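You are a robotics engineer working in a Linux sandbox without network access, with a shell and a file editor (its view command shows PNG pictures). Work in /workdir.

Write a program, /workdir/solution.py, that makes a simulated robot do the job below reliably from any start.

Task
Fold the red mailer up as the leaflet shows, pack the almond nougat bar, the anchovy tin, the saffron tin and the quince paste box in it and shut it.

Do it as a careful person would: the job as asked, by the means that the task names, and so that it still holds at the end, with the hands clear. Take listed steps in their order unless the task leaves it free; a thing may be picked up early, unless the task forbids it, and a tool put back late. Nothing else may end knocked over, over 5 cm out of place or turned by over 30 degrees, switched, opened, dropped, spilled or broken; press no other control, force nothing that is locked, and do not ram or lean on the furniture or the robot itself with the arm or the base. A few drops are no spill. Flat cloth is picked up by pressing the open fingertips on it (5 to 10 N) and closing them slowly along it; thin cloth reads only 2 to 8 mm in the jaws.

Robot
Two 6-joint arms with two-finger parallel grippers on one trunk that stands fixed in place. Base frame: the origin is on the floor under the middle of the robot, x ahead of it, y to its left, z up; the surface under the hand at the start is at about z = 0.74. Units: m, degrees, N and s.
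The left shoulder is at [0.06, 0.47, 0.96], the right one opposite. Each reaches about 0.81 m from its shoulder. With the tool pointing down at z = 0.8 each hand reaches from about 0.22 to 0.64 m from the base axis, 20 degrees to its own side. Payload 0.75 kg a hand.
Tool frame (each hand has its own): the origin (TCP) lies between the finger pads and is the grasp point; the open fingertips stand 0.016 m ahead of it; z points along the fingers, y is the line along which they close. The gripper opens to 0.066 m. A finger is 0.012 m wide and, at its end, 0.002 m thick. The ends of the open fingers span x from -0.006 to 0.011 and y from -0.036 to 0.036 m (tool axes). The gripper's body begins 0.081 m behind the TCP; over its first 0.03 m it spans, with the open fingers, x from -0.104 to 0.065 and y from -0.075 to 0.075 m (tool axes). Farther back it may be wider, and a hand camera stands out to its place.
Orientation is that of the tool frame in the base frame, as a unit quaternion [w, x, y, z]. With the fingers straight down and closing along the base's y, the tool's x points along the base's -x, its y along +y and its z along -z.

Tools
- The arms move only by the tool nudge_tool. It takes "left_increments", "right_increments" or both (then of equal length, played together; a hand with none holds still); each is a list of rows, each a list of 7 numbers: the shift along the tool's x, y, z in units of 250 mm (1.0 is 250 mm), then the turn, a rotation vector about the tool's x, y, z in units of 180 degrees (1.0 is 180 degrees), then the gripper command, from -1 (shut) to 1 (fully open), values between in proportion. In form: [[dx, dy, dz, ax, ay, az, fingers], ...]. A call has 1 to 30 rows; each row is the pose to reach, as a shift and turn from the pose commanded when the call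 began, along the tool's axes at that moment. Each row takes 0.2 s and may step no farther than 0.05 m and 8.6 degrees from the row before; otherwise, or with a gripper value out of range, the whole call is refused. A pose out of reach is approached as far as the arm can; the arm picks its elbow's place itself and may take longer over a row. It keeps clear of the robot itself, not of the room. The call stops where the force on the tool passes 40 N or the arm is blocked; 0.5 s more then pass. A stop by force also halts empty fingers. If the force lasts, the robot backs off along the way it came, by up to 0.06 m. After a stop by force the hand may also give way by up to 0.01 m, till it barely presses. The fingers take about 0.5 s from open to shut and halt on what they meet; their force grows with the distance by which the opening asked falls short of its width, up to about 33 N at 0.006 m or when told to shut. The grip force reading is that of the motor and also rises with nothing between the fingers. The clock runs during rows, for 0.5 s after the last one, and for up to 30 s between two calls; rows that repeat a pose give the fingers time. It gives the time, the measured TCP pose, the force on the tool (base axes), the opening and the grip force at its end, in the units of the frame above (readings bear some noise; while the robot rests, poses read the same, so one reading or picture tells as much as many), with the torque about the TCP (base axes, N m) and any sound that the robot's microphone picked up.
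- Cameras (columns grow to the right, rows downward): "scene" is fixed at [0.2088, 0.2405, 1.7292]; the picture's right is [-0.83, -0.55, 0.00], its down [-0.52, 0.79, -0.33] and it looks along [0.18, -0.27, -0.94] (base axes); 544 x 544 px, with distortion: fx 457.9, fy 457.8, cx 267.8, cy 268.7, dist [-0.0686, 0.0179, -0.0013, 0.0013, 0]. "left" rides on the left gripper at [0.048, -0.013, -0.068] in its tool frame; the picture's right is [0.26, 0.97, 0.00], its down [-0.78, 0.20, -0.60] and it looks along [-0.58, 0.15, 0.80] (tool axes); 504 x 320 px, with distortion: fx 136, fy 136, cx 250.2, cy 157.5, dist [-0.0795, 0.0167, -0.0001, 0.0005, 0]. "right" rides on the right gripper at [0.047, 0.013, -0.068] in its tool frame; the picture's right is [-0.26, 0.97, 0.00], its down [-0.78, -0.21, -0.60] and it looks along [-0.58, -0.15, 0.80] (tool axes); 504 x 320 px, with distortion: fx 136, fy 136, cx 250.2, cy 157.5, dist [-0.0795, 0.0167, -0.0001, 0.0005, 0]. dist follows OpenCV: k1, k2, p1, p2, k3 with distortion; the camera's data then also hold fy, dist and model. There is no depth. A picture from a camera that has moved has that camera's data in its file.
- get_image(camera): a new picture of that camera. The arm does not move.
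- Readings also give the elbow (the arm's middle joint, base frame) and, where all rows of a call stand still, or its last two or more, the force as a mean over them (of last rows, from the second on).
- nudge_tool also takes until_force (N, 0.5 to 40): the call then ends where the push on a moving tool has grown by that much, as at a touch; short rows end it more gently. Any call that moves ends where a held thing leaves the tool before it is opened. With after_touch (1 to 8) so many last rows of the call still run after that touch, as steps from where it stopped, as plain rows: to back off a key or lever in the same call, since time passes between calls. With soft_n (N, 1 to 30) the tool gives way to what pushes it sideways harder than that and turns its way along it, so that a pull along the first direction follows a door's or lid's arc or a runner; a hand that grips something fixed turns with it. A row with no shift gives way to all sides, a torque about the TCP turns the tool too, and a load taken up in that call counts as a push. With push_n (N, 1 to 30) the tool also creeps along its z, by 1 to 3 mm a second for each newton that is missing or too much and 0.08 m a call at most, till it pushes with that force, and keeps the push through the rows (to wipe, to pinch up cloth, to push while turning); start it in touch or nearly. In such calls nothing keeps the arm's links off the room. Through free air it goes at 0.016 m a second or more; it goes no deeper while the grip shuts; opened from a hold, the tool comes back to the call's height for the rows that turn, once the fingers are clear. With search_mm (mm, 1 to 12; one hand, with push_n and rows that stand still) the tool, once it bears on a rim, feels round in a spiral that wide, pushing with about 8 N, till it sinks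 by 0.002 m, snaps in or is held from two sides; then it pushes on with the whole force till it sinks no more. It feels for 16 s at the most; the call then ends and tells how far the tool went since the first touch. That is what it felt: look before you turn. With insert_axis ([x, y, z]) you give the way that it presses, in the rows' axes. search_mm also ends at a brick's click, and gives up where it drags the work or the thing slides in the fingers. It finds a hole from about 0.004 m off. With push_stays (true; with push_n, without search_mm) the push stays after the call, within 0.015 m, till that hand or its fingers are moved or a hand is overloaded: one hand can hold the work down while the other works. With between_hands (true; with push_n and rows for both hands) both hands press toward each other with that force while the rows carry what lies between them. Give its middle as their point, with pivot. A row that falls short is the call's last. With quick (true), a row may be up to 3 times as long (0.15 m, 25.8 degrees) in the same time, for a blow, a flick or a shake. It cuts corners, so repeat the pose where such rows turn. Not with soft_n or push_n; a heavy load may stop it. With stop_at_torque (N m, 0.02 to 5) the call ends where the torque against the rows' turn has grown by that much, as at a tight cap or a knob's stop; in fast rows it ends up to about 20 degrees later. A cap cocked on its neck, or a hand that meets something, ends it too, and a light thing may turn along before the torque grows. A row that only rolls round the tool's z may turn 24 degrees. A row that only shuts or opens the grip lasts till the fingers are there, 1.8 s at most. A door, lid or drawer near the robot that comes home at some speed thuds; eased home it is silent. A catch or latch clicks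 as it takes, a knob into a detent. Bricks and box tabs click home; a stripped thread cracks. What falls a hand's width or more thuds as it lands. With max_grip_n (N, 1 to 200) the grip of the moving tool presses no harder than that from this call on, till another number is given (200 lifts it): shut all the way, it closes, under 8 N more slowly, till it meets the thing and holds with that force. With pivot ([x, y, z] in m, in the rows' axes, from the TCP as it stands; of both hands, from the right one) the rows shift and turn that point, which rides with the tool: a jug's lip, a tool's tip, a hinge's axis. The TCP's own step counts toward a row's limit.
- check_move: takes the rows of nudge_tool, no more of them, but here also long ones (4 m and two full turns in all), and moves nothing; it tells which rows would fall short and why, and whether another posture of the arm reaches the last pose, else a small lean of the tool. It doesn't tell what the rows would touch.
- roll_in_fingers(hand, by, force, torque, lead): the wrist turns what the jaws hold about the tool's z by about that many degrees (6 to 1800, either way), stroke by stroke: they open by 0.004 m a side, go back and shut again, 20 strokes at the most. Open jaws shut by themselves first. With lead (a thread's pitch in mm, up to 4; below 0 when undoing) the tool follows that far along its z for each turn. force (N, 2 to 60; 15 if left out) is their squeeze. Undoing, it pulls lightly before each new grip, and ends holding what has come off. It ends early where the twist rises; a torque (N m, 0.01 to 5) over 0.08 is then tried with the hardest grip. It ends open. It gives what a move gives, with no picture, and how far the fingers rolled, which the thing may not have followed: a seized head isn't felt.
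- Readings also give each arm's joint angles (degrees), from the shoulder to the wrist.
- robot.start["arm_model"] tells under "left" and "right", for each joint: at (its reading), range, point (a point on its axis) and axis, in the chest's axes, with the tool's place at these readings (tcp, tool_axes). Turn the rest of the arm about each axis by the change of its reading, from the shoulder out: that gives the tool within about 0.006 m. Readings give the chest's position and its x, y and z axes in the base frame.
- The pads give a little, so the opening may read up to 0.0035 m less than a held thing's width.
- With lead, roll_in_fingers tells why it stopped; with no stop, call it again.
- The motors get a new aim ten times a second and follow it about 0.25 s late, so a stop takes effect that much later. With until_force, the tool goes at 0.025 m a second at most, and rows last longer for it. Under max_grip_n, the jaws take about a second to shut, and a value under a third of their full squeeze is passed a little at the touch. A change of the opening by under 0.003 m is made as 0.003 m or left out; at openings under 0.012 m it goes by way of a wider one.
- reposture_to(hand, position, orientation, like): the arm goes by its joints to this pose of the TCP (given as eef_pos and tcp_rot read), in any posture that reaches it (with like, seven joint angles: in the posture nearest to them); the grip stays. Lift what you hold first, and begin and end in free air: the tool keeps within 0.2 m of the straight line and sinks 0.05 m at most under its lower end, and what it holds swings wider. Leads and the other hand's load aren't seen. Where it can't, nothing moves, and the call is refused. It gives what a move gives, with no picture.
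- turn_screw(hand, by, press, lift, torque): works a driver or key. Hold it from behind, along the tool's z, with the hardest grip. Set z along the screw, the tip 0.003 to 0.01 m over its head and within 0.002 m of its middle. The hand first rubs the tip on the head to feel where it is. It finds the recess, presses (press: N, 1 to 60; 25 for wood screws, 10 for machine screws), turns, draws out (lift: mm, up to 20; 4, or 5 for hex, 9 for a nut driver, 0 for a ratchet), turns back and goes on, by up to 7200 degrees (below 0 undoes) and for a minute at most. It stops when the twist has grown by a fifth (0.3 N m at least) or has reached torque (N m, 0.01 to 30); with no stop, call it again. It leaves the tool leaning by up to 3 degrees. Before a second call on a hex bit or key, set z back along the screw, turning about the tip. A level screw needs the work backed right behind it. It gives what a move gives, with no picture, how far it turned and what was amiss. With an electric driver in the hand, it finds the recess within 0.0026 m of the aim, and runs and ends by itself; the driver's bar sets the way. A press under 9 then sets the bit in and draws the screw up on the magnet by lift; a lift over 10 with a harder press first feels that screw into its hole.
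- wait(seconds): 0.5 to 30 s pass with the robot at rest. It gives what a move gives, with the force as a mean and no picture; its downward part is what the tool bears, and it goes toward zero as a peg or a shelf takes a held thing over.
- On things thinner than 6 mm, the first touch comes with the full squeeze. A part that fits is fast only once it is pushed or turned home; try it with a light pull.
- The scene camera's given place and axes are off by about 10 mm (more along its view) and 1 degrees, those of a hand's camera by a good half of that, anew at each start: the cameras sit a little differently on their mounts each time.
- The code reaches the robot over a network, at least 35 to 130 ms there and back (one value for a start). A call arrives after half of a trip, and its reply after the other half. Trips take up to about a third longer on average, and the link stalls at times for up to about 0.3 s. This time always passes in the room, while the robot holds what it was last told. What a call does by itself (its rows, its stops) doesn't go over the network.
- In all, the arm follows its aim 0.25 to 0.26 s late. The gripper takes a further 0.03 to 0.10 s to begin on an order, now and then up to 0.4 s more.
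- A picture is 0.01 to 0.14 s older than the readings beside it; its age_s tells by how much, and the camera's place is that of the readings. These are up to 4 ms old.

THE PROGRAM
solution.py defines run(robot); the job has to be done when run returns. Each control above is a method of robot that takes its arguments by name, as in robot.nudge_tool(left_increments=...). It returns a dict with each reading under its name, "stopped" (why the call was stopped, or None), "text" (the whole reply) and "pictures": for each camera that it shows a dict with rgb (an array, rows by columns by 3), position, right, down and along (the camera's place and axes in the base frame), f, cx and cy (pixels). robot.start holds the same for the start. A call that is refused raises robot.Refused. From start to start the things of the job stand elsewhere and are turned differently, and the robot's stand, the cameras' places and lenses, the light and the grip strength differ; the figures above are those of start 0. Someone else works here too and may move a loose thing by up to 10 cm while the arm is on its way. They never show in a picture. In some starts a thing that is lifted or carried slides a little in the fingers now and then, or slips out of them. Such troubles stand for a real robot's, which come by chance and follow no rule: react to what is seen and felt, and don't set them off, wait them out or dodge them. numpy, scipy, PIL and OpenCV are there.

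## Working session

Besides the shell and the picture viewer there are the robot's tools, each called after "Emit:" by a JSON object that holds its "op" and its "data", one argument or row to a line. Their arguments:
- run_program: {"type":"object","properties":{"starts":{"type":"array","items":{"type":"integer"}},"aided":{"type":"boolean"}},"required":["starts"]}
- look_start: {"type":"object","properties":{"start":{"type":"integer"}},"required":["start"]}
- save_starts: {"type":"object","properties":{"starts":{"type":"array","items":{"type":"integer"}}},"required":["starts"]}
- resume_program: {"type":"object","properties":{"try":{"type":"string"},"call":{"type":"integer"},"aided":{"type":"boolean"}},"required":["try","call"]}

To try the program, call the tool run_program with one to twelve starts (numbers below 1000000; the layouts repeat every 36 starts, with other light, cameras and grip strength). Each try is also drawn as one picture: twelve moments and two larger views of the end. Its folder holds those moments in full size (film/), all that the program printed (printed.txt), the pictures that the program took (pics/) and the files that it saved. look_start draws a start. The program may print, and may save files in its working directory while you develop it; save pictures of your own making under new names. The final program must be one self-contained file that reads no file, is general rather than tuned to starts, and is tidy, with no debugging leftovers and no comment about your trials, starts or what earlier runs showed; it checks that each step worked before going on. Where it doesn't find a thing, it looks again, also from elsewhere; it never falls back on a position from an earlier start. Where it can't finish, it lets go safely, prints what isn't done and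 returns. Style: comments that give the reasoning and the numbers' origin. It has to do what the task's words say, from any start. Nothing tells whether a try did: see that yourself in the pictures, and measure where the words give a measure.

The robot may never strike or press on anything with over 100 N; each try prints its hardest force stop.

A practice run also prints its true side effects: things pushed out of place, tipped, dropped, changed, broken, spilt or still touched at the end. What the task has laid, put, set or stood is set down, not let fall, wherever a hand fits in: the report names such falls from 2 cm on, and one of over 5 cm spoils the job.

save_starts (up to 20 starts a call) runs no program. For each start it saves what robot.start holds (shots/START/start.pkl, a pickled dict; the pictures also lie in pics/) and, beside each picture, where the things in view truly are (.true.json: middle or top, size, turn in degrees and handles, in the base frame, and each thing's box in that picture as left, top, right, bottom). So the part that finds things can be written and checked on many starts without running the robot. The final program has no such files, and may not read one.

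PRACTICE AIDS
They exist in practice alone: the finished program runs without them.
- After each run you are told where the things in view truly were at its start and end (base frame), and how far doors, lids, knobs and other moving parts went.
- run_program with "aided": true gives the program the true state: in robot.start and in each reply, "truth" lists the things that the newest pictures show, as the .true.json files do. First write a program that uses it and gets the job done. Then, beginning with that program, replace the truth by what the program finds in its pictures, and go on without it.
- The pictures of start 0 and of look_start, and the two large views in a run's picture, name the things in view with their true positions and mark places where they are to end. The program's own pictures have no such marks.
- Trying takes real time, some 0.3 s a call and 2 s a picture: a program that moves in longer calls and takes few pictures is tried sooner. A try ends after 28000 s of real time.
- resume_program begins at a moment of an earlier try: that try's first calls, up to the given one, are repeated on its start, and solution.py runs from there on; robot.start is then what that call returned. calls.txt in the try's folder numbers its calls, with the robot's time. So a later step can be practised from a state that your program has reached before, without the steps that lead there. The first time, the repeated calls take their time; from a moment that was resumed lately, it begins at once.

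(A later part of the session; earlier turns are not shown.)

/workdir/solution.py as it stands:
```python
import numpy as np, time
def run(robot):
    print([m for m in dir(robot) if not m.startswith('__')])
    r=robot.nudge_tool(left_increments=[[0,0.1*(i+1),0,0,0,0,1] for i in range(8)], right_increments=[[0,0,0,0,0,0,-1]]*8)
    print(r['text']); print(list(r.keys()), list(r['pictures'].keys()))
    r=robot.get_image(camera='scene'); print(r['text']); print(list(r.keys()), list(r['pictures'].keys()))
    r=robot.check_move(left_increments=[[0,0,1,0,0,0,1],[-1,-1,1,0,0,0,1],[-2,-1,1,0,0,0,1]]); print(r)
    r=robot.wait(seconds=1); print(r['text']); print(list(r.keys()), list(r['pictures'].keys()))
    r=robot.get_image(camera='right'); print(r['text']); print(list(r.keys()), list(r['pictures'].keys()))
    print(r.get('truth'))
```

View /workdir/v/a.png

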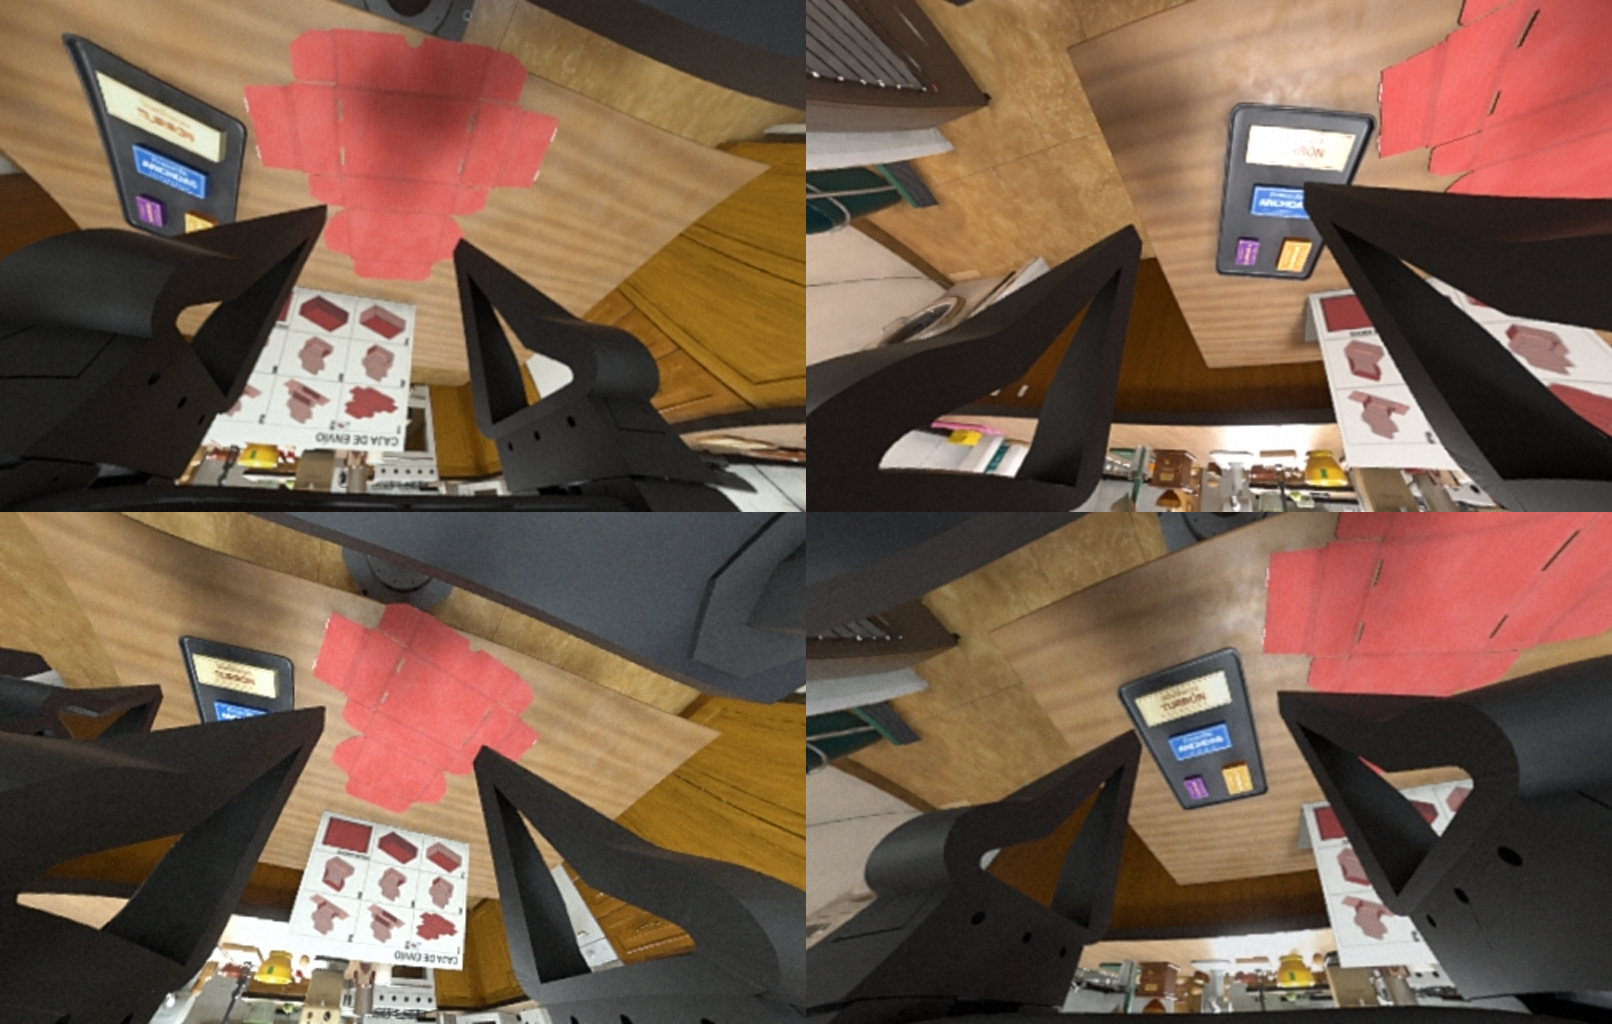

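Emit:
{"op": "run_program", "data": {
  "starts": [5],
  "aided": true
}}

```text
start 5: the program ran to its end; ended at 4 s after 5 calls; force stops 0; side effects: none; picture: runs/003_start5/film.png
truly, at the start (base frame, m): red mailer middle [0.344, 0.061, 0.741], turned -80.0 degrees; almond nougat bar middle [0.395, -0.266, 0.752], turned 75.0 degrees; red mailer inside top [0.348, 0.061, 0.743], turned -80.0 degrees; anchovy tin middle [0.47, -0.287, 0.752], turned 75.0 degrees; saffron tin middle [0.555, -0.354, 0.752], turned 165.0 degrees; quince paste box middle [0.577, -0.273, 0.752], turned 165.0 degrees; red mailer back wall middle [0.431, 0.075, 0.741], turned to -0.0 degrees (shut 90.0, open 0.0); red mailer front wall middle [0.258, 0.046, 0.741], turned to 0.0 degrees (shut 90.0, open 0.0); red mailer right outer wall middle [0.365, -0.065, 0.741], turned to -0.0 degrees (shut 90.0, open 0.0); red mailer right back ear middle [0.45, -0.044, 0.741], turned to 0.0 degrees (shut 90.0, open 0.0); red mailer right front ear middle [0.279, -0.073, 0.741], turned to -0.0 degrees (shut 90.0, open 0.0); red mailer left outer wall middle [0.323, 0.186, 0.741], turned to -0.0 degrees (shut 90.0, open 0.0); black treats tray middle [0.489, -0.292, 0.746], turned 75.0 degrees; red mailer right wall top middle [0.371, -0.097, 0.741], turned to 0.0 degrees (shut 90.0, open 0.0); red mailer left back ear middle [0.41, 0.194, 0.741], turned to 0.0 degrees (shut 90.0, open 0.0); red mailer left front ear middle [0.239, 0.166, 0.741], turned to -0.0 degrees (shut 90.0, open 0.0)
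truly, at the end (base frame, m): red mailer middle [0.344, 0.061, 0.741], turned -80.0 degrees; almond nougat bar middle [0.395, -0.266, 0.752], turned 75.0 degrees; red mailer inside top [0.348, 0.061, 0.743], turned -80.0 degrees; anchovy tin middle [0.47, -0.287, 0.752], turned 75.0 degrees; saffron tin middle [0.555, -0.354, 0.752], turned 165.0 degrees; quince paste box middle [0.577, -0.273, 0.752], turned 165.0 degrees; red mailer left inner wall middle [0.313, 0.25, 0.741], turned to 0.0 degrees (shut 90.0, open 0.0); red mailer left wall top middle [0.318, 0.218, 0.741], turned to 0.0 degrees (shut 90.0, open 0.0); red mailer left outer wall middle [0.323, 0.186, 0.741], turned to -0.0 degrees (shut 90.0, open 0.0); red mailer left back ear middle [0.41, 0.194, 0.741], turned to 0.0 degrees (shut 90.0, open 0.0); black treats tray middle [0.489, -0.292, 0.746], turned 75.0 degrees; red mailer left front ear middle [0.239, 0.166, 0.741], turned to -0.0 degrees (shut 90.0, open 0.0); red mailer left lid wing middle [0.5, 0.196, 0.741], turned to 0.0 degrees (shut 90.0, open 0.0); red mailer back wall middle [0.431, 0.075, 0.741], turned to -0.0 degrees (shut 90.0, open 0.0); red mailer front wall middle [0.258, 0.046, 0.741], turned to 0.0 degrees (shut 90.0, open 0.0); red mailer right inner wall middle [0.376, -0.128, 0.741], turned to 0.0 degrees (shut 90.0, open 0.0)
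truly, parts that move: red mailer back wall turns from 90 (shut) to 0 (open) degrees: -0 at the start, -0 to -0 on the way, -0 at the end; red mailer front wall turns from 90 (shut) to 0 (open) degrees: 0 at the start, 0 to 0 on the way, 0 at the end; red mailer right outer wall turns from 90 (shut) to 0 (open) degrees: -0 at the start, -0 to -0 on the way, -0 at the end; red mailer right back ear turns from 90 (shut) to 0 (open) degrees: 0 at the start, 0 to 0 on the way, 0 at the end; red mailer right front ear turns from 90 (shut) to 0 (open) degrees: -0 at the start, -0 to -0 on the way, -0 at the end; red mailer left outer wall turns from 90 (shut) to 0 (open) degrees: -0 at the start, -0 to -0 on the way, -0 at the end; red mailer right wall top turns from 90 (shut) to 0 (open) degrees: 0 at the start, 0 to 0 on the way, 0 at the end; red mailer left back ear turns from 90 (shut) to 0 (open) degrees: 0 at the start, 0 to 0 on the way, 0 at the end
: [0.348, 0.061, 0.743], 'size': [0.152, 0.091], 'yaw': -80.0}, {'name': 'anchovy tin', 'centre': [0.47, -0.287, 0.752], 'size': [0.1, 0.046, 0.017], 'yaw': 75.0, 'tilt': 0, 'foot_top_z': [0.744, 0.761]}, {'name': 'saffron tin', 'centre': [0.555, -0.354, 0.752], 'size': [0.052, 0.036, 0.016], 'yaw': 165.0, 'tilt': 0, 'foot_top_z': [0.744, 0.76]}, {'name': 'quince paste box', 'centre': [0.577, -0.273, 0.752], 'size': [0.064, 0.046, 0.017], 'yaw': 165.0, 'tilt': 0, 'foot_top_z': [0.744, 0.761]}, {'name': 'red mailer left inner wall', 'centre': [0.313, 0.25, 0.741], 'handles': [[0.309, 0.27, 0.741]], 'moves': 'turns', 'axis': [0.99, 0.17, 0.0], 'pivot': [0.317, 0.221, 0.741], 'now': 0.0, 'shut_open': [90.0, 0.0]}, {'name': 'red mailer left wall top', 'centre': [0.318, 0.218, 0.741], 'moves': 'turns', 'axis': [0.99, 0.17, 0.0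], 'pivot': [0.319, 0.215, 0.741], 'now': 0.0, 'shut_open': [90.0, 0.0]}, {'name': 'red mailer left outer wall', 'centre': [0.323, 0.186, 0.741], 'moves': 'turns', 'axis': [0.99, 0.17, 0.0], 'pivot': [0.328, 0.158, 0.741], 'now': -0.0, 'shut_open': [90.0, 0.0]}, {'name': 'red mailer left back ear', 'centre': [0.41, 0.194, 0.741], 'handles': [[0.403, 0.214, 0.741]], 'moves': 'turns', 'axis': [0.99, 0.17, 0.0], 'pivot': [0.416, 0.169, 0.741], 'now': 0.0, 'shut_open': [90.0, 0.0]}, {'name': 'black treats tray', 'centre': [0.489, -0.292, 0.746], 'size': [0.19, 0.29, 0.013], 'yaw': 75.0, 'tilt': 0, 'foot_top_z': [0.74, 0.753]}, {'name': 'red mailer left front ear', 'centre': [0.239, 0.166, 0.741], 'handles': [[0.239, 0.187, 0.741]], 'moves': 'turns', 'axis': [0.99, 0.17, 0.0], 'pivot': [0.241, 0.14, 0.741], 'now': -0.0, 'shut_open': [90.0, 0.0]}, {'name': 'red mailer left lid wing', 'centre': [0.5, 0.196, 0.741], 'handles': [[0.509, 0.218, 0.741]], 'moves': 'turns', 'axis': [0.99, 0.17, 0.0], 'pivot': [0.5, 0.175, 0.741], 'now': 0.0, 'shut_open': [90.0, 0.0]}, {'name': 'red mailer back wall', 'centre': [0.431, 0.075, 0.741], 'moves': 'turns', 'axis': [0.17, -0.99, 0.0], 'pivot': [0.403, 0.07, 0.741], 'now': -0.0, 'shut_open': [90.0, 0.0]}, {'name': 'red mailer front wall', 'centre': [0.258, 0.046, 0.741], 'moves': 'turns', 'axis': [-0.17, 0.99, 0.0], 'pivot': [0.286, 0.051, 0.741], 'now': 0.0, 'shut_open': [90.0, 0.0]}, {'name': 'red mailer right inner wall', 'centre': [0.376, -0.128, 0.741], 'handles': [[0.379, -0.149, 0.741]], 'moves': 'turns', 'axis': [-0.99, -0.17, 0.0], 'pivot': [0.371, -0.1, 0.741], 'now': 0.0, 'shut_open': [90.0, 0.0]}]
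```

```bash
cd /workdir; ls -R runs/003_start5 | head -50; cut -c1-600 runs/003_start5/printed.txt | head -70; cat runs/003_start5/calls.txt | cut -c1-200
```

```text
runs/003_start5:
calls.txt
film
film.png
pics
printed.txt
solution.py

runs/003_start5/film:
00_0s.png
01_0s.png
02_0s.png
03_2s.png
04_2s.png
05_2s.png
06_2s.png
07_2s.png
08_2s.png
09_4s.png
10_4s.png
11_4s.png

runs/003_start5/pics:
000_left.json
000_left.png
000_right.json
000_right.png
000_scene.json
000_scene.png
002_scene.json
002_scene.png
005_right.json
005_right.png
['Refused', '_answer', '_n', 'start']
time: 2.2
left_eef_pos: [0.351, 0.2474, 1.0171]
left_tcp_rot: [-0.01, 0.002, 1.0, 0.008]
left_wrist_force: [7.9, -8.1, 3.0]
left_wrist_torque: [0.01, 0.12, 0.15]
left_grip_width: 0.0661
left_gripper_force: 0.2
left_joint angles: [37.4, 2.9, 0.0, 94.8, 0.1, 83.9, 37.2]
left_elbow: [0.1191, 0.4249, 1.257]
right_eef_pos: [0.3542, -0.359, 1.0107]
right_tcp_rot: [-0.008, -0.001, 1.0, -0.002]
right_wrist_force: [-0.7, -0.2, -0.4]
right_wrist_torque: [-0.01, -0.03, 0.0]
right_grip_width: 0.0
right_gripper_force: 25.4
right_joint angles: [20.6, -7.0, 0.0, 107.5, 0.2, 80.4, 20.4]
right_elbow: [0.0809, -0.4622, 1.2652]
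left joints allow a turn about the tool's z of: [210.0, -130.0]
right joints allow a turn about the tool's z of: [150.0, -190.0]
chest position: [-0.0001, 0.0, 0.9601]
chest axes: [[1.0, 0.0, 0.0], [0.0, 1.0, 0.0], [0.0, 0.0, 1.0]]
['stopped', 'text', 'time', 'left_eef_pos', 'left_tcp_rot', 'left_wrist_force', 'left_wrist_torque', 'left_grip_width', 'left_gripper_force', 'left_joint angles', 'left_elbow', 'right_eef_pos', 'right_tcp_rot', 'right_wrist_force', 'right_wrist_torque', 'right_grip_width', 'right_gripper_force', 'right_joint angles', 'right_elbow', "left joints allow a turn about the tool's z of", "right joints allow a turn about the tool's z of", 'chest position', 'chest axes', 'truth', 'pictures'] []
taken
['stopped', 'text', 'taken', 'truth', 'pictures'] ['scene']
{'stopped': None, 'text': 'left hand would fall short: row 2, 3 (row 2: joint 2 at its end (1 is at the shoulder); short by 0.116 m and 0.0 degrees; no clear posture reaches the last pose from here)', 'left hand would fall short': 'row 2, 3 (row 2: joint 2 at its end (1 is at the shoulder); short by 0.116 m and 0.0 degrees; no clear posture reaches the last pose from here)', 'truth': [{'name': 'red mailer', 'centre': [0.344, 0.061, 0.741], 'size': [0.196, 0.118, 0.003], 'yaw': -80.0, 'tilt': 0, 'foot_top_z': [0.74, 0.743]}, {'name': 'almond nougat bar', 'centre': [0.395, -0.266, 0.752], 'size'
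time: 4.2
left_eef_pos: [0.3504, 0.2481, 1.017]
left_tcp_rot: [-0.011, 0.002, 1.0, 0.008]
left_wrist_force: [8.2, -7.8, 2.4]
left_mean force: [8.39, -7.32, 2.59]
left_wrist_torque: [0.06, 0.12, 0.16]
left_grip_width: 0.0661
left_gripper_force: 0.1
left_joint angles: [37.4, 2.7, 0.0, 95.0, 0.1, 83.9, 37.1]
left_elbow: [0.1191, 0.4249, 1.257]
right_eef_pos: [0.3542, -0.359, 1.0107]
right_tcp_rot: [-0.008, -0.001, 1.0, -0.002]
right_wrist_force: [-0.3, 0.2, -0.3]
right_mean force: [-0.41, 0.0, -0.79]
right_wrist_torque: [-0.01, -0.05, -0.01]
right_grip_width: 0.0
right_gripper_force: 25.4
right_joint angles: [20.6, -7.0, 0.0, 107.5, 0.2, 80.4, 20.4]
right_elbow: [0.0809, -0.4622, 1.2652]
chest position: [-0.0001, 0.0, 0.9601]
chest axes: [[1.0, 0.0, 0.0], [0.0, 1.0, 0.0], [0.0, 0.0, 1.0]]
['stopped', 'text', 'time', 'left_eef_pos', 'left_tcp_rot', 'left_wrist_force', 'left_mean force', 'left_wrist_torque', 'left_grip_width', 'left_gripper_force', 'left_joint angles', 'left_elbow', 'right_eef_pos', 'right_tcp_rot', 'right_wrist_force', 'right_mean force', 'right_wrist_torque', 'right_grip_width', 'right_gripper_force', 'right_joint angles', 'right_elbow', 'chest position', 'chest axes', 'truth', 'pictures'] []
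taken
['stopped', 'text', 'taken', 'truth', 'pictures'] ['right']
[{'name': 'red mailer', 'centre': [0.344, 0.061, 0.741], 'size': [0.196, 0.118, 0.003], 'yaw': -80.0, 'tilt': 0, 'foot_top_z': [0.74, 0.743]}, {'name': 'almond nougat bar', 'centre': [0.395, -0.266, 0.752], 'size': [0.135, 0.046, 0.017], 'yaw': 75.0, 'tilt': 0, 'foot_top_z': [0.744, 0.761]}, {'name': 'red mailer inside', 'top': [0.348, 0.061, 0.743], 'size': [0.152, 0.091], 'yaw': -80.0}, {'name': 'anchovy tin', 'centre': [0.47, -0.287, 0.752], 'size': [0.1, 0.046, 0.017], 'yaw': 75.0, 'tilt': 0, 'foot_top_z': [0.744, 0.761]}, {'name': 'saffron tin', 'centre': [0.555, -0.354, 0.752], 'size': [
1 2.2 s nudge_tool
2 2.3 s get_image
3 2.6 s check_move
4 4.2 s wait
5 4.3 s get_image
```

View /workdir/runs/003_start5/film.png

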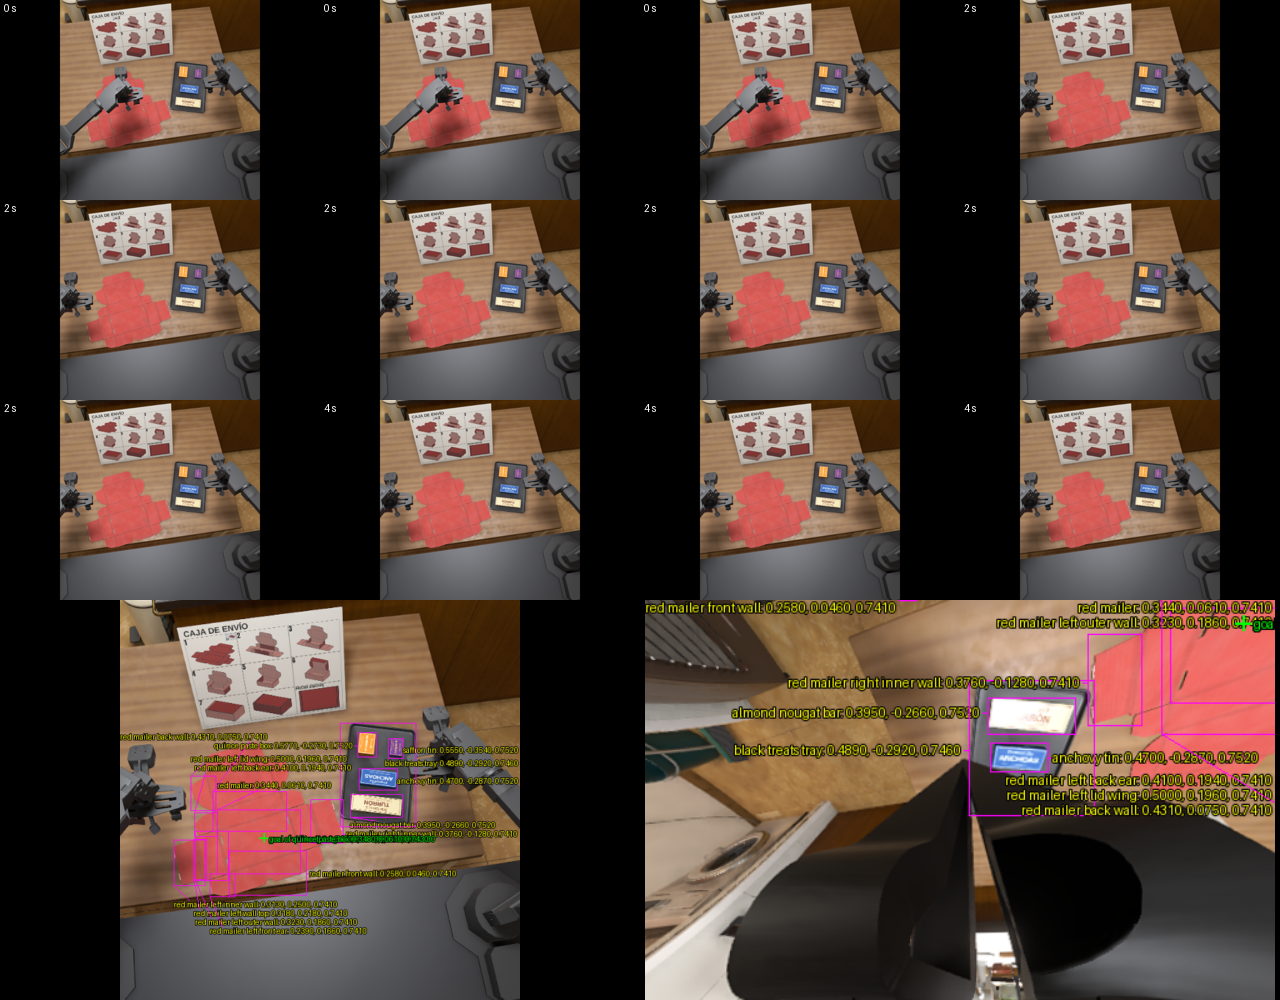

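```bash
mkdir -p /workdir/src /workdir/exp; cd /workdir; cat > src/devlib.py <<'E'
import numpy as np, time, pickle, os, cv2
from scipy.spatial.transform import Rotation as Rot
np.set_printoptions(precision=4, suppress=True, linewidth=160)
A=lambda *a: np.array(a,float)
def unit(v): v=np.asarray(v,float); return v/np.linalg.norm(v)
def rv(v): return Rot.from_rotvec(v).as_matrix()
def rlog(R): return Rot.from_matrix(R).as_rotvec()
def Rx(d): return rv([np.radians(d),0,0])
def Ry(d): return rv([0,np.radians(d),0])
def Rz(d): return rv([0,0,np.radians(d)])
def q2R(q): return Rot.from_quat([q[1],q[2],q[3],q[0]]).as_matrix()
def R2q(R): x,y,z,w=Rot.from_matrix(R).as_quat(); return [float(w),float(x),float(y),float(z)]
DOWN=np.diag([-1.,1,-1])
def frame(z,y):
    z=unit(z); y=np.asarray(y,float); y=unit(y-z*(y@z)); return np.column_stack([np.cross(y,z),y,z])
class Bot:
    def __init__(s,robot,state=None):
        s.robot=robot; s.r=robot.start; s.log=[]; s.T={}; s.n=0
        s.cmd={h:[np.array(s.r[h+'_eef_pos']),q2R(s.r[h+'_tcp_rot']),1.0] for h in ('left','right')}
        if state: s.cmd=state['cmd']; s.n=state['n']; s.T=state['T']
        s.note(s.r,'start',False)
    def note(s,r,kind,count=True):
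        s.n+=count
        if 'left_eef_pos' in r: s.r=r
        for t in r.get('truth') or []: s.T[t['name']]=t
        s.log.append(dict(n=s.n,kind=kind,cmd={h:[c[0].copy(),c[1].copy(),c[2]] for h,c in s.cmd.items()},r={k:v for k,v in r.items() if k!='pictures'},T=dict(s.T),
            pics={c:{k:v for k,v in p.items() if k!='rgb'} for c,p in r.get('pictures',{}).items()}))
    def save(s): pickle.dump(s.log,open('log.pkl','wb'))
    def pos(s,h): return np.array(s.r[h+'_eef_pos'])
    def rot(s,h): return q2R(s.r[h+'_tcp_rot'])
    def force(s,h): return np.array(s.r[h+'_wrist_force'])
    def pic(s,c):
        r=s.robot.get_image(camera=c); s.note(r,'pic'); return r['pictures'][c]
    def wait(s,t):
        r=s.robot.wait(seconds=t); s.note(r,'wait'); return r
    def repost(s,h,p,R,like=None):
        kw=dict(like=list(like)) if like is not None else {}
        r=s.robot.reposture_to(hand=h,position=[float(v) for v in p],orientation=R2q(R),**kw)
        s.cmd[h][0]=np.array(p,float); s.cmd[h][1]=R.copy(); s.note(r,'repost'); return r
    def move(s,left=None,right=None,step=0.03,turn=7.,hold=0,**kw):
        """left/right: list of (p,R,g) way points (None keeps); equal length if both."""
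        W={h:(w if isinstance(w,list) else [w]) for h,w in (('left',left),('right',right)) if w is not None}
        n=max(len(w) for w in W.values()); cur={h:list(s.cmd[h]) for h in W}; rows={h:[] for h in W}
        for i in range(n):
            nxt={}
            for h,w in W.items():
                wp=w[min(i,len(w)-1)]; nxt[h]=[cur[h][k] if wp[k] is None else wp[k] for k in range(3)]
                nxt[h][0]=np.array(nxt[h][0],float)
            k=max(1,*[int(np.ceil(max(np.linalg.norm(nxt[h][0]-cur[h][0])/step,np.degrees(np.linalg.norm(rlog(cur[h][1].T@nxt[h][1])))/turn)-1e-9)) for h in W])
            for h in W:
                d=rlog(cur[h][1].T@nxt[h][1])
                for j in range(1,k+1): rows[h].append([cur[h][0]+(nxt[h][0]-cur[h][0])*j/k,cur[h][1]@rv(d*j/k),nxt[h][2]])
            cur=nxt
        for h in W: rows[h]+=[rows[h][-1]]*hold
        N=len(rows[h]); i=0
        while i<N:
            m=min(30,N-i)
            while any(np.linalg.norm(rlog(s.cmd[h][1].T@x[1]))>2.8 for h in W for x in rows[h][i:i+m]): m-=1
            args={}
            for h in W:
                p0,R0,_=s.cmd[h]
                args[h+'_increments']=[[float(v) for v in (*(R0.T@(p-p0)/0.25),*(rlog(R0.T@R)/np.pi),g)] for p,R,g in rows[h][i:i+m]]
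            r=s.robot.nudge_tool(**args,**kw)
            for h in W: s.cmd[h]=list(rows[h][i+m-1])
            if r['stopped']:
                print('STOP',s.n+1,r['stopped'])
                for h in W: s.cmd[h][0]=np.array(r[h+'_eef_pos']); s.cmd[h][1]=q2R(r[h+'_tcp_rot'])
            s.note(r,'move')
            ex=[k for k in r if k not in s.log[0]['r'] and 'joints allow' not in k and k not in('pictures','truth') and 'mean force' not in k]
            if ex: print('  extra',s.n,{k:r[k] for k in ex})
            if r['stopped']: break
            i+=m
        return r
    def show(s,h,tag=''):
        print(s.n,tag,h,'p',s.pos(h),'err',((s.pos(h)-s.cmd[h][0])*1e3).round(1),'rot',np.degrees(rlog(s.rot(h)@s.cmd[h][1].T)).round(1),'F',s.force(h))
    def angles(s,cams=('scene',)):
        got={}
        for c in cams:
            s.pic(c)
            for t in s.log[-1]['r'].get('truth') or []:
                if 'now' in t: got[t['name'][11:]]=t['now']
        m=s.T.get('red mailer')
        print(s.n,'t',s.r['time'],'box',m['centre'],m['yaw'],m['tilt'],{k:v for k,v in got.items() if abs(v)>0.6})
E
cat > mk.py <<'E'
#!/usr/bin/env python3
"""mk.py exp/x.py [try call]: dev solution = devlib + experiment (+ saved state)"""
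import sys,pickle,base64
src=open('/workdir/src/devlib.py').read()
st='None'
if len(sys.argv)>2:
    L=pickle.load(open(f'/workdir/runs/{sys.argv[2]}/log.pkl','rb')); e=[x for x in L if x['n']==int(sys.argv[3])][-1]
    st="pickle.loads(__import__('base64').b64decode(%r))"%base64.b64encode(pickle.dumps(dict(cmd=e['cmd'],n=e['n'],T=e['T'])))
src+='\nSTATE='+st+'\n'+open(sys.argv[1]).read()+'''
def run(robot):
    b=Bot(robot,STATE); t0=time.time()
    try: main(b)
    finally: b.save(); print('real',round(time.time()-t0))
'''
open('/workdir/solution.py','w').write(src)
E
cat > exp/e1.py <<'E'
def main(b):
    print(os.getcwd(), os.path.exists('/workdir/mk.py'))
    m=b.T['red mailer']; c=np.array(m['centre'])
    rng=np.random.default_rng(0)
    for h,o in (('left','right'),('right','left')):
        sg=1 if h=='left' else -1
        b.repost(o,A(0.35,-sg*0.36,1.02),DOWN); b.show(o,'repost')
        for i in range(14):
            p=c+A(rng.uniform(-.03,.1),sg*rng.uniform(-0.02,.12),rng.uniform(.05,.16))
            R=Rz(rng.uniform(-60,60))@Rx(-sg*rng.uniform(-10,40))@Ry(rng.uniform(-20,20))@DOWN
            b.move(**{h:(p,R,1)},hold=2); b.show(h); b.pic(h)
        b.move(**{h:(A(.35,sg*.3,1.0),DOWN,1)})
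E
python3 mk.py exp/e1.py
```

```text
(no output)
```

Emit:
{"op": "run_program", "data": {
  "starts": [5],
  "aided": true
}}

```text
start 5: the program ran to its end; ended at 85 s after 60 calls; force stops 0; side effects: none; picture: runs/004_start5/film.png
truly, at the start (base frame, m): red mailer middle [0.344, 0.061, 0.741], turned -80.0 degrees; almond nougat bar middle [0.395, -0.266, 0.752], turned 75.0 degrees; red mailer inside top [0.348, 0.061, 0.743], turned -80.0 degrees; anchovy tin middle [0.47, -0.287, 0.752], turned 75.0 degrees; saffron tin middle [0.555, -0.354, 0.752], turned 165.0 degrees; quince paste box middle [0.577, -0.273, 0.752], turned 165.0 degrees; red mailer back wall middle [0.431, 0.075, 0.741], turned to -0.0 degrees (shut 90.0, open 0.0); red mailer front wall middle [0.258, 0.046, 0.741], turned to 0.0 degrees (shut 90.0, open 0.0); red mailer right outer wall middle [0.365, -0.065, 0.741], turned to -0.0 degrees (shut 90.0, open 0.0); red mailer right back ear middle [0.45, -0.044, 0.741], turned to 0.0 degrees (shut 90.0, open 0.0); red mailer right front ear middle [0.279, -0.073, 0.741], turned to -0.0 degrees (shut 90.0, open 0.0); red mailer left outer wall middle [0.323, 0.186, 0.741], turned to -0.0 degrees (shut 90.0, open 0.0); black treats tray middle [0.489, -0.292, 0.746], turned 75.0 degrees; red mailer right wall top middle [0.371, -0.097, 0.741], turned to 0.0 degrees (shut 90.0, open 0.0); red mailer left back ear middle [0.41, 0.194, 0.741], turned to 0.0 degrees (shut 90.0, open 0.0); red mailer left front ear middle [0.239, 0.166, 0.741], turned to -0.0 degrees (shut 90.0, open 0.0)
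truly, at the end (base frame, m): red mailer middle [0.344, 0.061, 0.741], turned -80.0 degrees; almond nougat bar middle [0.395, -0.266, 0.752], turned 75.0 degrees; red mailer inside top [0.348, 0.061, 0.743], turned -80.0 degrees; anchovy tin middle [0.47, -0.287, 0.752], turned 75.0 degrees; saffron tin middle [0.555, -0.354, 0.752], turned 165.0 degrees; quince paste box middle [0.577, -0.273, 0.752], turned 165.0 degrees; red mailer left inner wall middle [0.313, 0.25, 0.741], turned to 0.0 degrees (shut 90.0, open 0.0); black treats tray middle [0.489, -0.292, 0.746], turned 75.0 degrees; red mailer left wall top middle [0.318, 0.218, 0.741], turned to 0.0 degrees (shut 90.0, open 0.0); red mailer left outer wall middle [0.323, 0.186, 0.741], turned to -0.0 degrees (shut 90.0, open 0.0); red mailer left back ear middle [0.41, 0.194, 0.741], turned to 0.0 degrees (shut 90.0, open 0.0); red mailer right inner wall middle [0.376, -0.128, 0.741], turned to 0.0 degrees (shut 90.0, open 0.0); red mailer right wall top middle [0.371, -0.097, 0.741], turned to 0.0 degrees (shut 90.0, open 0.0); red mailer left lid wing middle [0.5, 0.196, 0.741], turned to 0.0 degrees (shut 90.0, open 0.0); red mailer left front ear middle [0.239, 0.166, 0.741], turned to -0.0 degrees (shut 90.0, open 0.0); red mailer right outer wall middle [0.365, -0.065, 0.741], turned to -0.0 degrees (shut 90.0, open 0.0)
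truly, parts that move: red mailer back wall turns from 90 (shut) to 0 (open) degrees: -0 at the start, -0 to -0 on the way, -0 at the end; red mailer front wall turns from 90 (shut) to 0 (open) degrees: 0 at the start, 0 to 0 on the way, 0 at the end; red mailer right outer wall turns from 90 (shut) to 0 (open) degrees: -0 at the start, -0 to -0 on the way, -0 at the end; red mailer right back ear turns from 90 (shut) to 0 (open) degrees: 0 at the start, 0 to 0 on the way, 0 at the end; red mailer right front ear turns from 90 (shut) to 0 (open) degrees: -0 at the start, -0 to -0 on the way, -0 at the end; red mailer left outer wall turns from 90 (shut) to 0 (open) degrees: -0 at the start, -0 to -0 on the way, -0 at the end; red mailer right wall top turns from 90 (shut) to 0 (open) degrees: 0 at the start, 0 to 0 on the way, 0 at the end; red mailer left back ear turns from 90 (shut) to 0 (open) degrees: 0 at the start, 0 to 0 on the way, 0 at the end
2] F [-10.4  10.8   0.9]
18  left p [0.3241 0.1542 0.8768] err [-0.8 -3.4 -0.8] rot [-0.3  0.2  0. ] F [ 6.7 -7.4 -3. ]
20  left p [0.3583 0.0647 0.843 ] err [0.6 2.7 2.5] rot [ 0.   0.  -0.2] F [-5.8 13.4  0.5]
22  left p [0.3633 0.0679 0.8042] err [-3.3 -0.9  3.2] rot [-0.3 -0.  -0.1] F [-10.    9.9   2.6]
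24  left p [0.338  0.1691 0.8271] err [-1.9 -3.8 -4.1] rot [-0.   0.3  0.4] F [ 9.2 -8.2 -4.6]
26  left p [0.3695 0.1722 0.8421] err [-1.7 -2.4 -3.9] rot [-0.3  0.4 -1. ] F [10.8 -6.5 -3.6]
28  left p [0.4363 0.1073 0.877 ] err [-1.1  1.9  2.6] rot [-0.2  0.1  0.1] F [-12.6  11.2  -0.4]
31 repost left p [0.3505 0.3576 1.014 ] err [ 0.5 -2.4 -6. ] rot [0.2 0.9 0.2] F [ 8.7 -3.9  2.4]
32  right p [ 0.3651 -0.0262  0.8593] err [-2.8 -4.4 -9.9] rot [-1.2  0.8 -0.6] F [-11.6 -16.5  -1.1]
  extra 34 {'right hand out of reach, approached as far as the arm can': 'row 5 (row 5: joint 2 at its end (1 is at the shoulder); short by 0.005 m and 2.0 degrees)'}
34  right p [ 0.4103 -0.0458  0.8173] err [-24.3   8.7  24.7] rot [ -7.9 -12.8   1.4] F [-7.8 -7.   6.6]
36  right p [ 0.291  -0.0404  0.8724] err [-42.3  14.8 -16.5] rot [ -9.3 -11.6   2. ] F [ 5.5 11.  -1.7]
38  right p [ 0.3857 -0.04    0.8312] err [-32.5   8.3  10.9] rot [ -8.3 -12.    2.3] F [ -9.6 -12.9   0.9]
40  right p [ 0.2827 -0.0142  0.8435] err [-36.6   7.3 -15.1] rot [ -8.6 -12.    1.6] F [ -0.4 -10.7   1.4]
42  right p [0.3637 0.025  0.8904] err [-48.8  15.8  -2.8] rot [ -8.5 -11.9   1.2] F [ -5.  -13.1   0.6]
44  right p [0.3092 0.0367 0.8824] err [-49.6  15.9 -14.9] rot [ -8.6 -12.2   2. ] F [ -6.1 -15.6   0.2]
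46  right p [0.398  0.0565 0.8025] err [-31.5   7.1  -2.2] rot [ -8.6 -11.9   2.3] F [-4.5 -5.7  2.2]
48  right p [0.3852 0.0105 0.8135] err [-34.1   8.   -9.2] rot [ -9.4 -11.1   1.8] F [ 8.  12.2 -3.7]
50  right p [0.3984 0.0383 0.8411] err [-40.3   9.  -10.7] rot [ -9.6 -10.8   1.1] F [-1.1 -1.4 -3.6]
52  right p [ 0.3438 -0.045   0.797 ] err [-23.    1.4   1.3] rot [ -8.6 -11.8   1. ] F [ -9.2 -12.9   1.8]
54  right p [0.289  0.0291 0.7785] err [-26.3  -0.8 -21.1] rot [ -8.5 -12.1   1.9] F [ -6.3 -16.5   1.9]
  extra 56 {'right hand out of reach, approached as far as the arm can': 'row 9 (row 9: joint 2 at its end (1 is at the shoulder); short by 0.015 m and 7.0 degrees)'}
56  right p [0.359  0.0668 0.8482] err [-77.7   3.6 -37.9] rot [-11.3  -6.8  21.7] F [0.6 0.4 0.3]
58  right p [ 0.3479 -0.0654  0.8532] err [-29.7  -9.7 -23.1] rot [-11.1  -6.5  20.8] F [ 9.3 13.8 -2.7]
real 340
```

```bash
cd /workdir; cat $(ls -d runs/* | tail -1)/printed.txt
```

```text
/workdir/runs/004_start5 True
1 repost right p [ 0.3517 -0.3601  1.013 ] err [ 1.7 -0.1 -7. ] rot [-0.2  0.9  0.1] F [8.4 2.7 1.8]
2  left p [0.3945 0.0764 0.7981] err [-2.3 -2.4  2.6] rot [-0.1 -0.2  0.3] F [-19.2  16.6   2.6]
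4  left p [0.392 0.147 0.85 ] err [-0.9  3.9 -0.8] rot [-0.1  0.2  0.1] F [-3.4  6.6  0.5]
6  left p [0.4223 0.0445 0.8742] err [-3.2 -1.2  2.9] rot [0.1 0.4 0.1] F [-16.5  11.6   0. ]
8  left p [0.3535 0.1003 0.7887] err [ 0.5  0.1 -5.4] rot [0.3 0.6 0.7] F [ 11.  -10.1  -4.6]
10  left p [0.3924 0.0994 0.8912] err [-1.6  4.7 -9.5] rot [0.7 0.9 0. ] F [ 1.7  1.  -6. ]
12  left p [0.4033 0.0998 0.8078] err [-0.2  4.4  1.9] rot [-0.3  0.3  1. ] F [-6.7  8.9  2.9]
14  left p [0.3755 0.1627 0.891 ] err [-1.7 -2.8 -2.7] rot [-0.1  0.7 -0.2] F [ 7.4 -6.3 -2.4]
16  left p [0.3912 0.0909 0.8371] err [-0.1  2.6  3. ] rot [-0.1  0.1 -0.2] F [-10.4  10.8   0.9]
18  left p [0.3241 0.1542 0.8768] err [-0.8 -3.4 -0.8] rot [-0.3  0.2  0. ] F [ 6.7 -7.4 -3. ]
20  left p [0.3583 0.0647 0.843 ] err [0.6 2.7 2.5] rot [ 0.   0.  -0.2] F [-5.8 13.4  0.5]
22  left p [0.3633 0.0679 0.8042] err [-3.3 -0.9  3.2] rot [-0.3 -0.  -0.1] F [-10.    9.9   2.6]
24  left p [0.338  0.1691 0.8271] err [-1.9 -3.8 -4.1] rot [-0.   0.3  0.4] F [ 9.2 -8.2 -4.6]
26  left p [0.3695 0.1722 0.8421] err [-1.7 -2.4 -3.9] rot [-0.3  0.4 -1. ] F [10.8 -6.5 -3.6]
28  left p [0.4363 0.1073 0.877 ] err [-1.1  1.9  2.6] rot [-0.2  0.1  0.1] F [-12.6  11.2  -0.4]
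31 repost left p [0.3505 0.3576 1.014 ] err [ 0.5 -2.4 -6. ] rot [0.2 0.9 0.2] F [ 8.7 -3.9  2.4]
32  right p [ 0.3651 -0.0262  0.8593] err [-2.8 -4.4 -9.9] rot [-1.2  0.8 -0.6] F [-11.6 -16.5  -1.1]
  extra 34 {'right hand out of reach, approached as far as the arm can': 'row 5 (row 5: joint 2 at its end (1 is at the shoulder); short by 0.005 m and 2.0 degrees)'}
34  right p [ 0.4103 -0.0458  0.8173] err [-24.3   8.7  24.7] rot [ -7.9 -12.8   1.4] F [-7.8 -7.   6.6]
36  right p [ 0.291  -0.0404  0.8724] err [-42.3  14.8 -16.5] rot [ -9.3 -11.6   2. ] F [ 5.5 11.  -1.7]
38  right p [ 0.3857 -0.04    0.8312] err [-32.5   8.3  10.9] rot [ -8.3 -12.    2.3] F [ -9.6 -12.9   0.9]
40  right p [ 0.2827 -0.0142  0.8435] err [-36.6   7.3 -15.1] rot [ -8.6 -12.    1.6] F [ -0.4 -10.7   1.4]
42  right p [0.3637 0.025  0.8904] err [-48.8  15.8  -2.8] rot [ -8.5 -11.9   1.2] F [ -5.  -13.1   0.6]
44  right p [0.3092 0.0367 0.8824] err [-49.6  15.9 -14.9] rot [ -8.6 -12.2   2. ] F [ -6.1 -15.6   0.2]
46  right p [0.398  0.0565 0.8025] err [-31.5   7.1  -2.2] rot [ -8.6 -11.9   2.3] F [-4.5 -5.7  2.2]
48  right p [0.3852 0.0105 0.8135] err [-34.1   8.   -9.2] rot [ -9.4 -11.1   1.8] F [ 8.  12.2 -3.7]
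50  right p [0.3984 0.0383 0.8411] err [-40.3   9.  -10.7] rot [ -9.6 -10.8   1.1] F [-1.1 -1.4 -3.6]
52  right p [ 0.3438 -0.045   0.797 ] err [-23.    1.4   1.3] rot [ -8.6 -11.8   1. ] F [ -9.2 -12.9   1.8]
54  right p [0.289  0.0291 0.7785] err [-26.3  -0.8 -21.1] rot [ -8.5 -12.1   1.9] F [ -6.3 -16.5   1.9]
  extra 56 {'right hand out of reach, approached as far as the arm can': 'row 9 (row 9: joint 2 at its end (1 is at the shoulder); short by 0.015 m and 7.0 degrees)'}
56  right p [0.359  0.0668 0.8482] err [-77.7   3.6 -37.9] rot [-11.3  -6.8  21.7] F [0.6 0.4 0.3]
58  right p [ 0.3479 -0.0654  0.8532] err [-29.7  -9.7 -23.1] rot [-11.1  -6.5  20.8] F [ 9.3 13.8 -2.7]
real 340
```

```bash
cd /workdir; cat > src/an.py <<'E'
import sys; sys.path.insert(0,'/workdir/src')
from devlib import *
import json,glob
def load(run,n,c):
    d=run if '/' in run else f'/workdir/runs/{run}'
    p=json.load(open(f'{d}/pics/{n:03d}_{c}.json')); p={k:(np.array(v) if isinstance(v,list) else v) for k,v in p.items()}
    p['rgb']=cv2.imread(f'{d}/pics/{n:03d}_{c}.png')[:,:,::-1].copy(); return p
def camR(p): 
    R=np.column_stack([p['right'],p['down'],p['along']]); u,_,v=np.linalg.svd(R); return u@v
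def proj(p,X,R=None,t=None):
    R=camR(p) if R is None else R; t=p['position'] if t is None else t
    Y=(np.asarray(X)-t)@R; z=np.maximum(Y[...,2],1e-4); x=Y[...,0]/z; y=Y[...,1]/z; r2=x*x+y*y; k1,k2,p1,p2,k3=p['dist']
    f=1+k1*r2+k2*r2*r2
    return np.stack([p['f']*(x*f+2*p1*x*y+p2*(r2+2*x*x))+p['cx'],p['fy']*(y*f+p1*(r2+2*y*y)+2*p2*x*y)+p['cy']],-1)
def ortho(p,c,yaw,xr,yr,res,z,R=None,t=None):
    xs=np.arange(xr[1],xr[0],-res); ys=np.arange(yr[1],yr[0],-res)
    X,Y=np.meshgrid(xs,ys,indexing='ij'); P=np.stack([X,Y,0*X],-1)@Rz(yaw).T+A(c[0],c[1],z)
    uv=proj(p,P,R,t).astype(np.float32); return cv2.remap(p['rgb'],uv[...,0],uv[...,1],cv2.INTER_CUBIC)
def sv(n,im): cv2.imwrite(f'/workdir/v/{n}.png',np.ascontiguousarray(im[:,:,::-1]))
def grid(ims,n):
    h=max(i.shape[0] for i in ims); w=max(i.shape[1] for i in ims)
    ims=[np.pad(i,((0,h-i.shape[0]),(0,w-i.shape[1]),(0,0))) for i in ims]
    while len(ims)%n: ims.append(ims[0]*0)
    return np.vstack([np.hstack(ims[i:i+n]) for i in range(0,len(ims),n)])
def LOG(run): return pickle.load(open(f'/workdir/runs/{run}/log.pkl','rb'))
E
python3 - <<'E'
import sys; sys.path.insert(0,'/workdir/src')
from an import *
ims=[load('004_start5',n,c)['rgb'] for n,c in ((3,'left'),(7,'left'),(11,'left'),(15,'left'),(23,'left'),(29,'left'),(33,'right'),(43,'right'),(55,'right'))]
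sv('a',grid(ims,3))
p=load('003_start5',2,'scene')
im=ortho(p,[.344,.061],10,(-.14,.31),(-.25,.25),0.0004,.742)
sv('b',im)
E
```

```text
Traceback (most recent call last):
  File "<stdin>", line 3, in <module>
  File "/workdir/src/an.py", line 6, in load
    p=json.load(open(f'{d}/pics/{n:03d}_{c}.json')); p={k:(np.array(v) if isinstance(v,list) else v) for k,v in p.items()}
                ~~~~^^^^^^^^^^^^^^^^^^^^^^^^^^^^^^
FileNotFoundError: [Errno 2] No such file or directory: '/workdir/runs/004_start5/pics/007_left.json'
```

View /workdir/v/a.png

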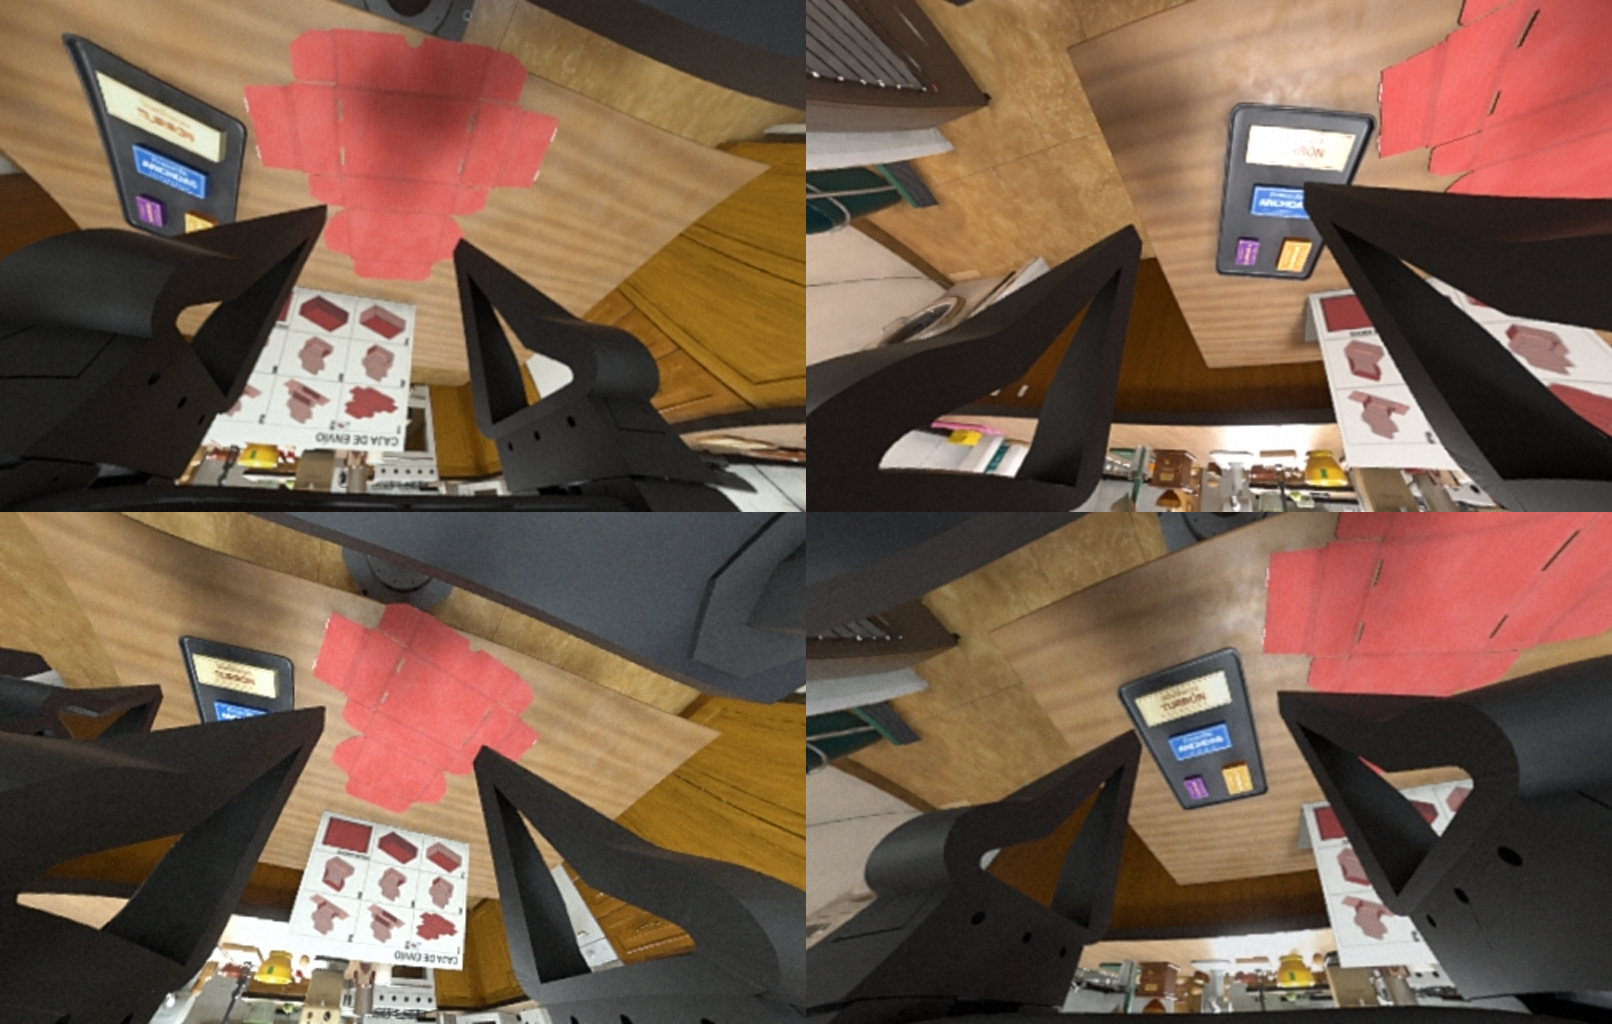

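View /workdir/v/b.png

```text
The path /workdir/v/b.png does not exist. Please provide a valid path.
```

```bash
cd /workdir; ls runs/004_start5 runs/004_start5/pics | tr '\n' ' '; head -12 runs/004_start5/calls.txt
```

```text
runs/004_start5: calls.txt film film.png log.pkl pics printed.txt solution.py  runs/004_start5/pics: 000_left.json 000_left.png 000_right.json 000_right.png 000_scene.json 000_scene.png 003_left.json 003_left.png 006_left.json 006_left.png 008_left.json 008_left.png 011_left.json 011_left.png 013_left.json 013_left.png 016_left.json 016_left.png 018_left.json 018_left.png 021_left.json 021_left.png 023_left.json 023_left.png 026_left.json 026_left.png 028_left.json 028_left.png 031_left.json 031_left.png 033_left.json 033_left.png 035_left.json 035_left.png 040_right.json 040_right.png 043_right.json 043_right.png 045_right.json 045_right.png 047_right.json 047_right.png 050_right.json 050_right.png 052_right.json 052_right.png 055_right.json 055_right.png 057_right.json 057_right.png 059_right.json 059_right.png 062_right.json 062_right.png 064_right.json 064_right.png 066_right.json 066_right.png 069_right.json 069_right.png 071_right.json 071_right.png 1 0.8 s reposture_to
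2 4.0 s nudge_tool
3 4.2 s get_image
4 9.0 s nudge_tool
5 9.1 s get_image
6 13.1 s nudge_tool
7 13.2 s get_image
8 15.1 s nudge_tool
9 15.2 s get_image
10 19.3 s nudge_tool
11 19.4 s get_image
12 21.4 s nudge_tool
```

```bash
cd /workdir; python3 - <<'E'
import re
s=open('src/devlib.py').read()
s=s.replace("pics={c:{k:v for k,v in p.items() if k!='rgb'} for c,p in r.get('pictures',{}).items()}","pics=r.get('pictures',{})")
open('src/devlib.py','w').write(s)
E
python3 - <<'E'
import sys; sys.path.insert(0,'/workdir/src')
from an import *
ims=[load('004_start5',n,c)['rgb'] for n,c in ((3,'left'),(8,'left'),(13,'left'),(18,'left'),(28,'left'),(35,'left'),(40,'right'),(52,'right'),(66,'right'))]
sv('a',grid(ims,3))
p=load('003_start5',2,'scene')
im=ortho(p,[.344,.061],10,(-.14,.31),(-.25,.25),0.0004,.742)
sv('b',im)
E
```

```text
(no output)
```

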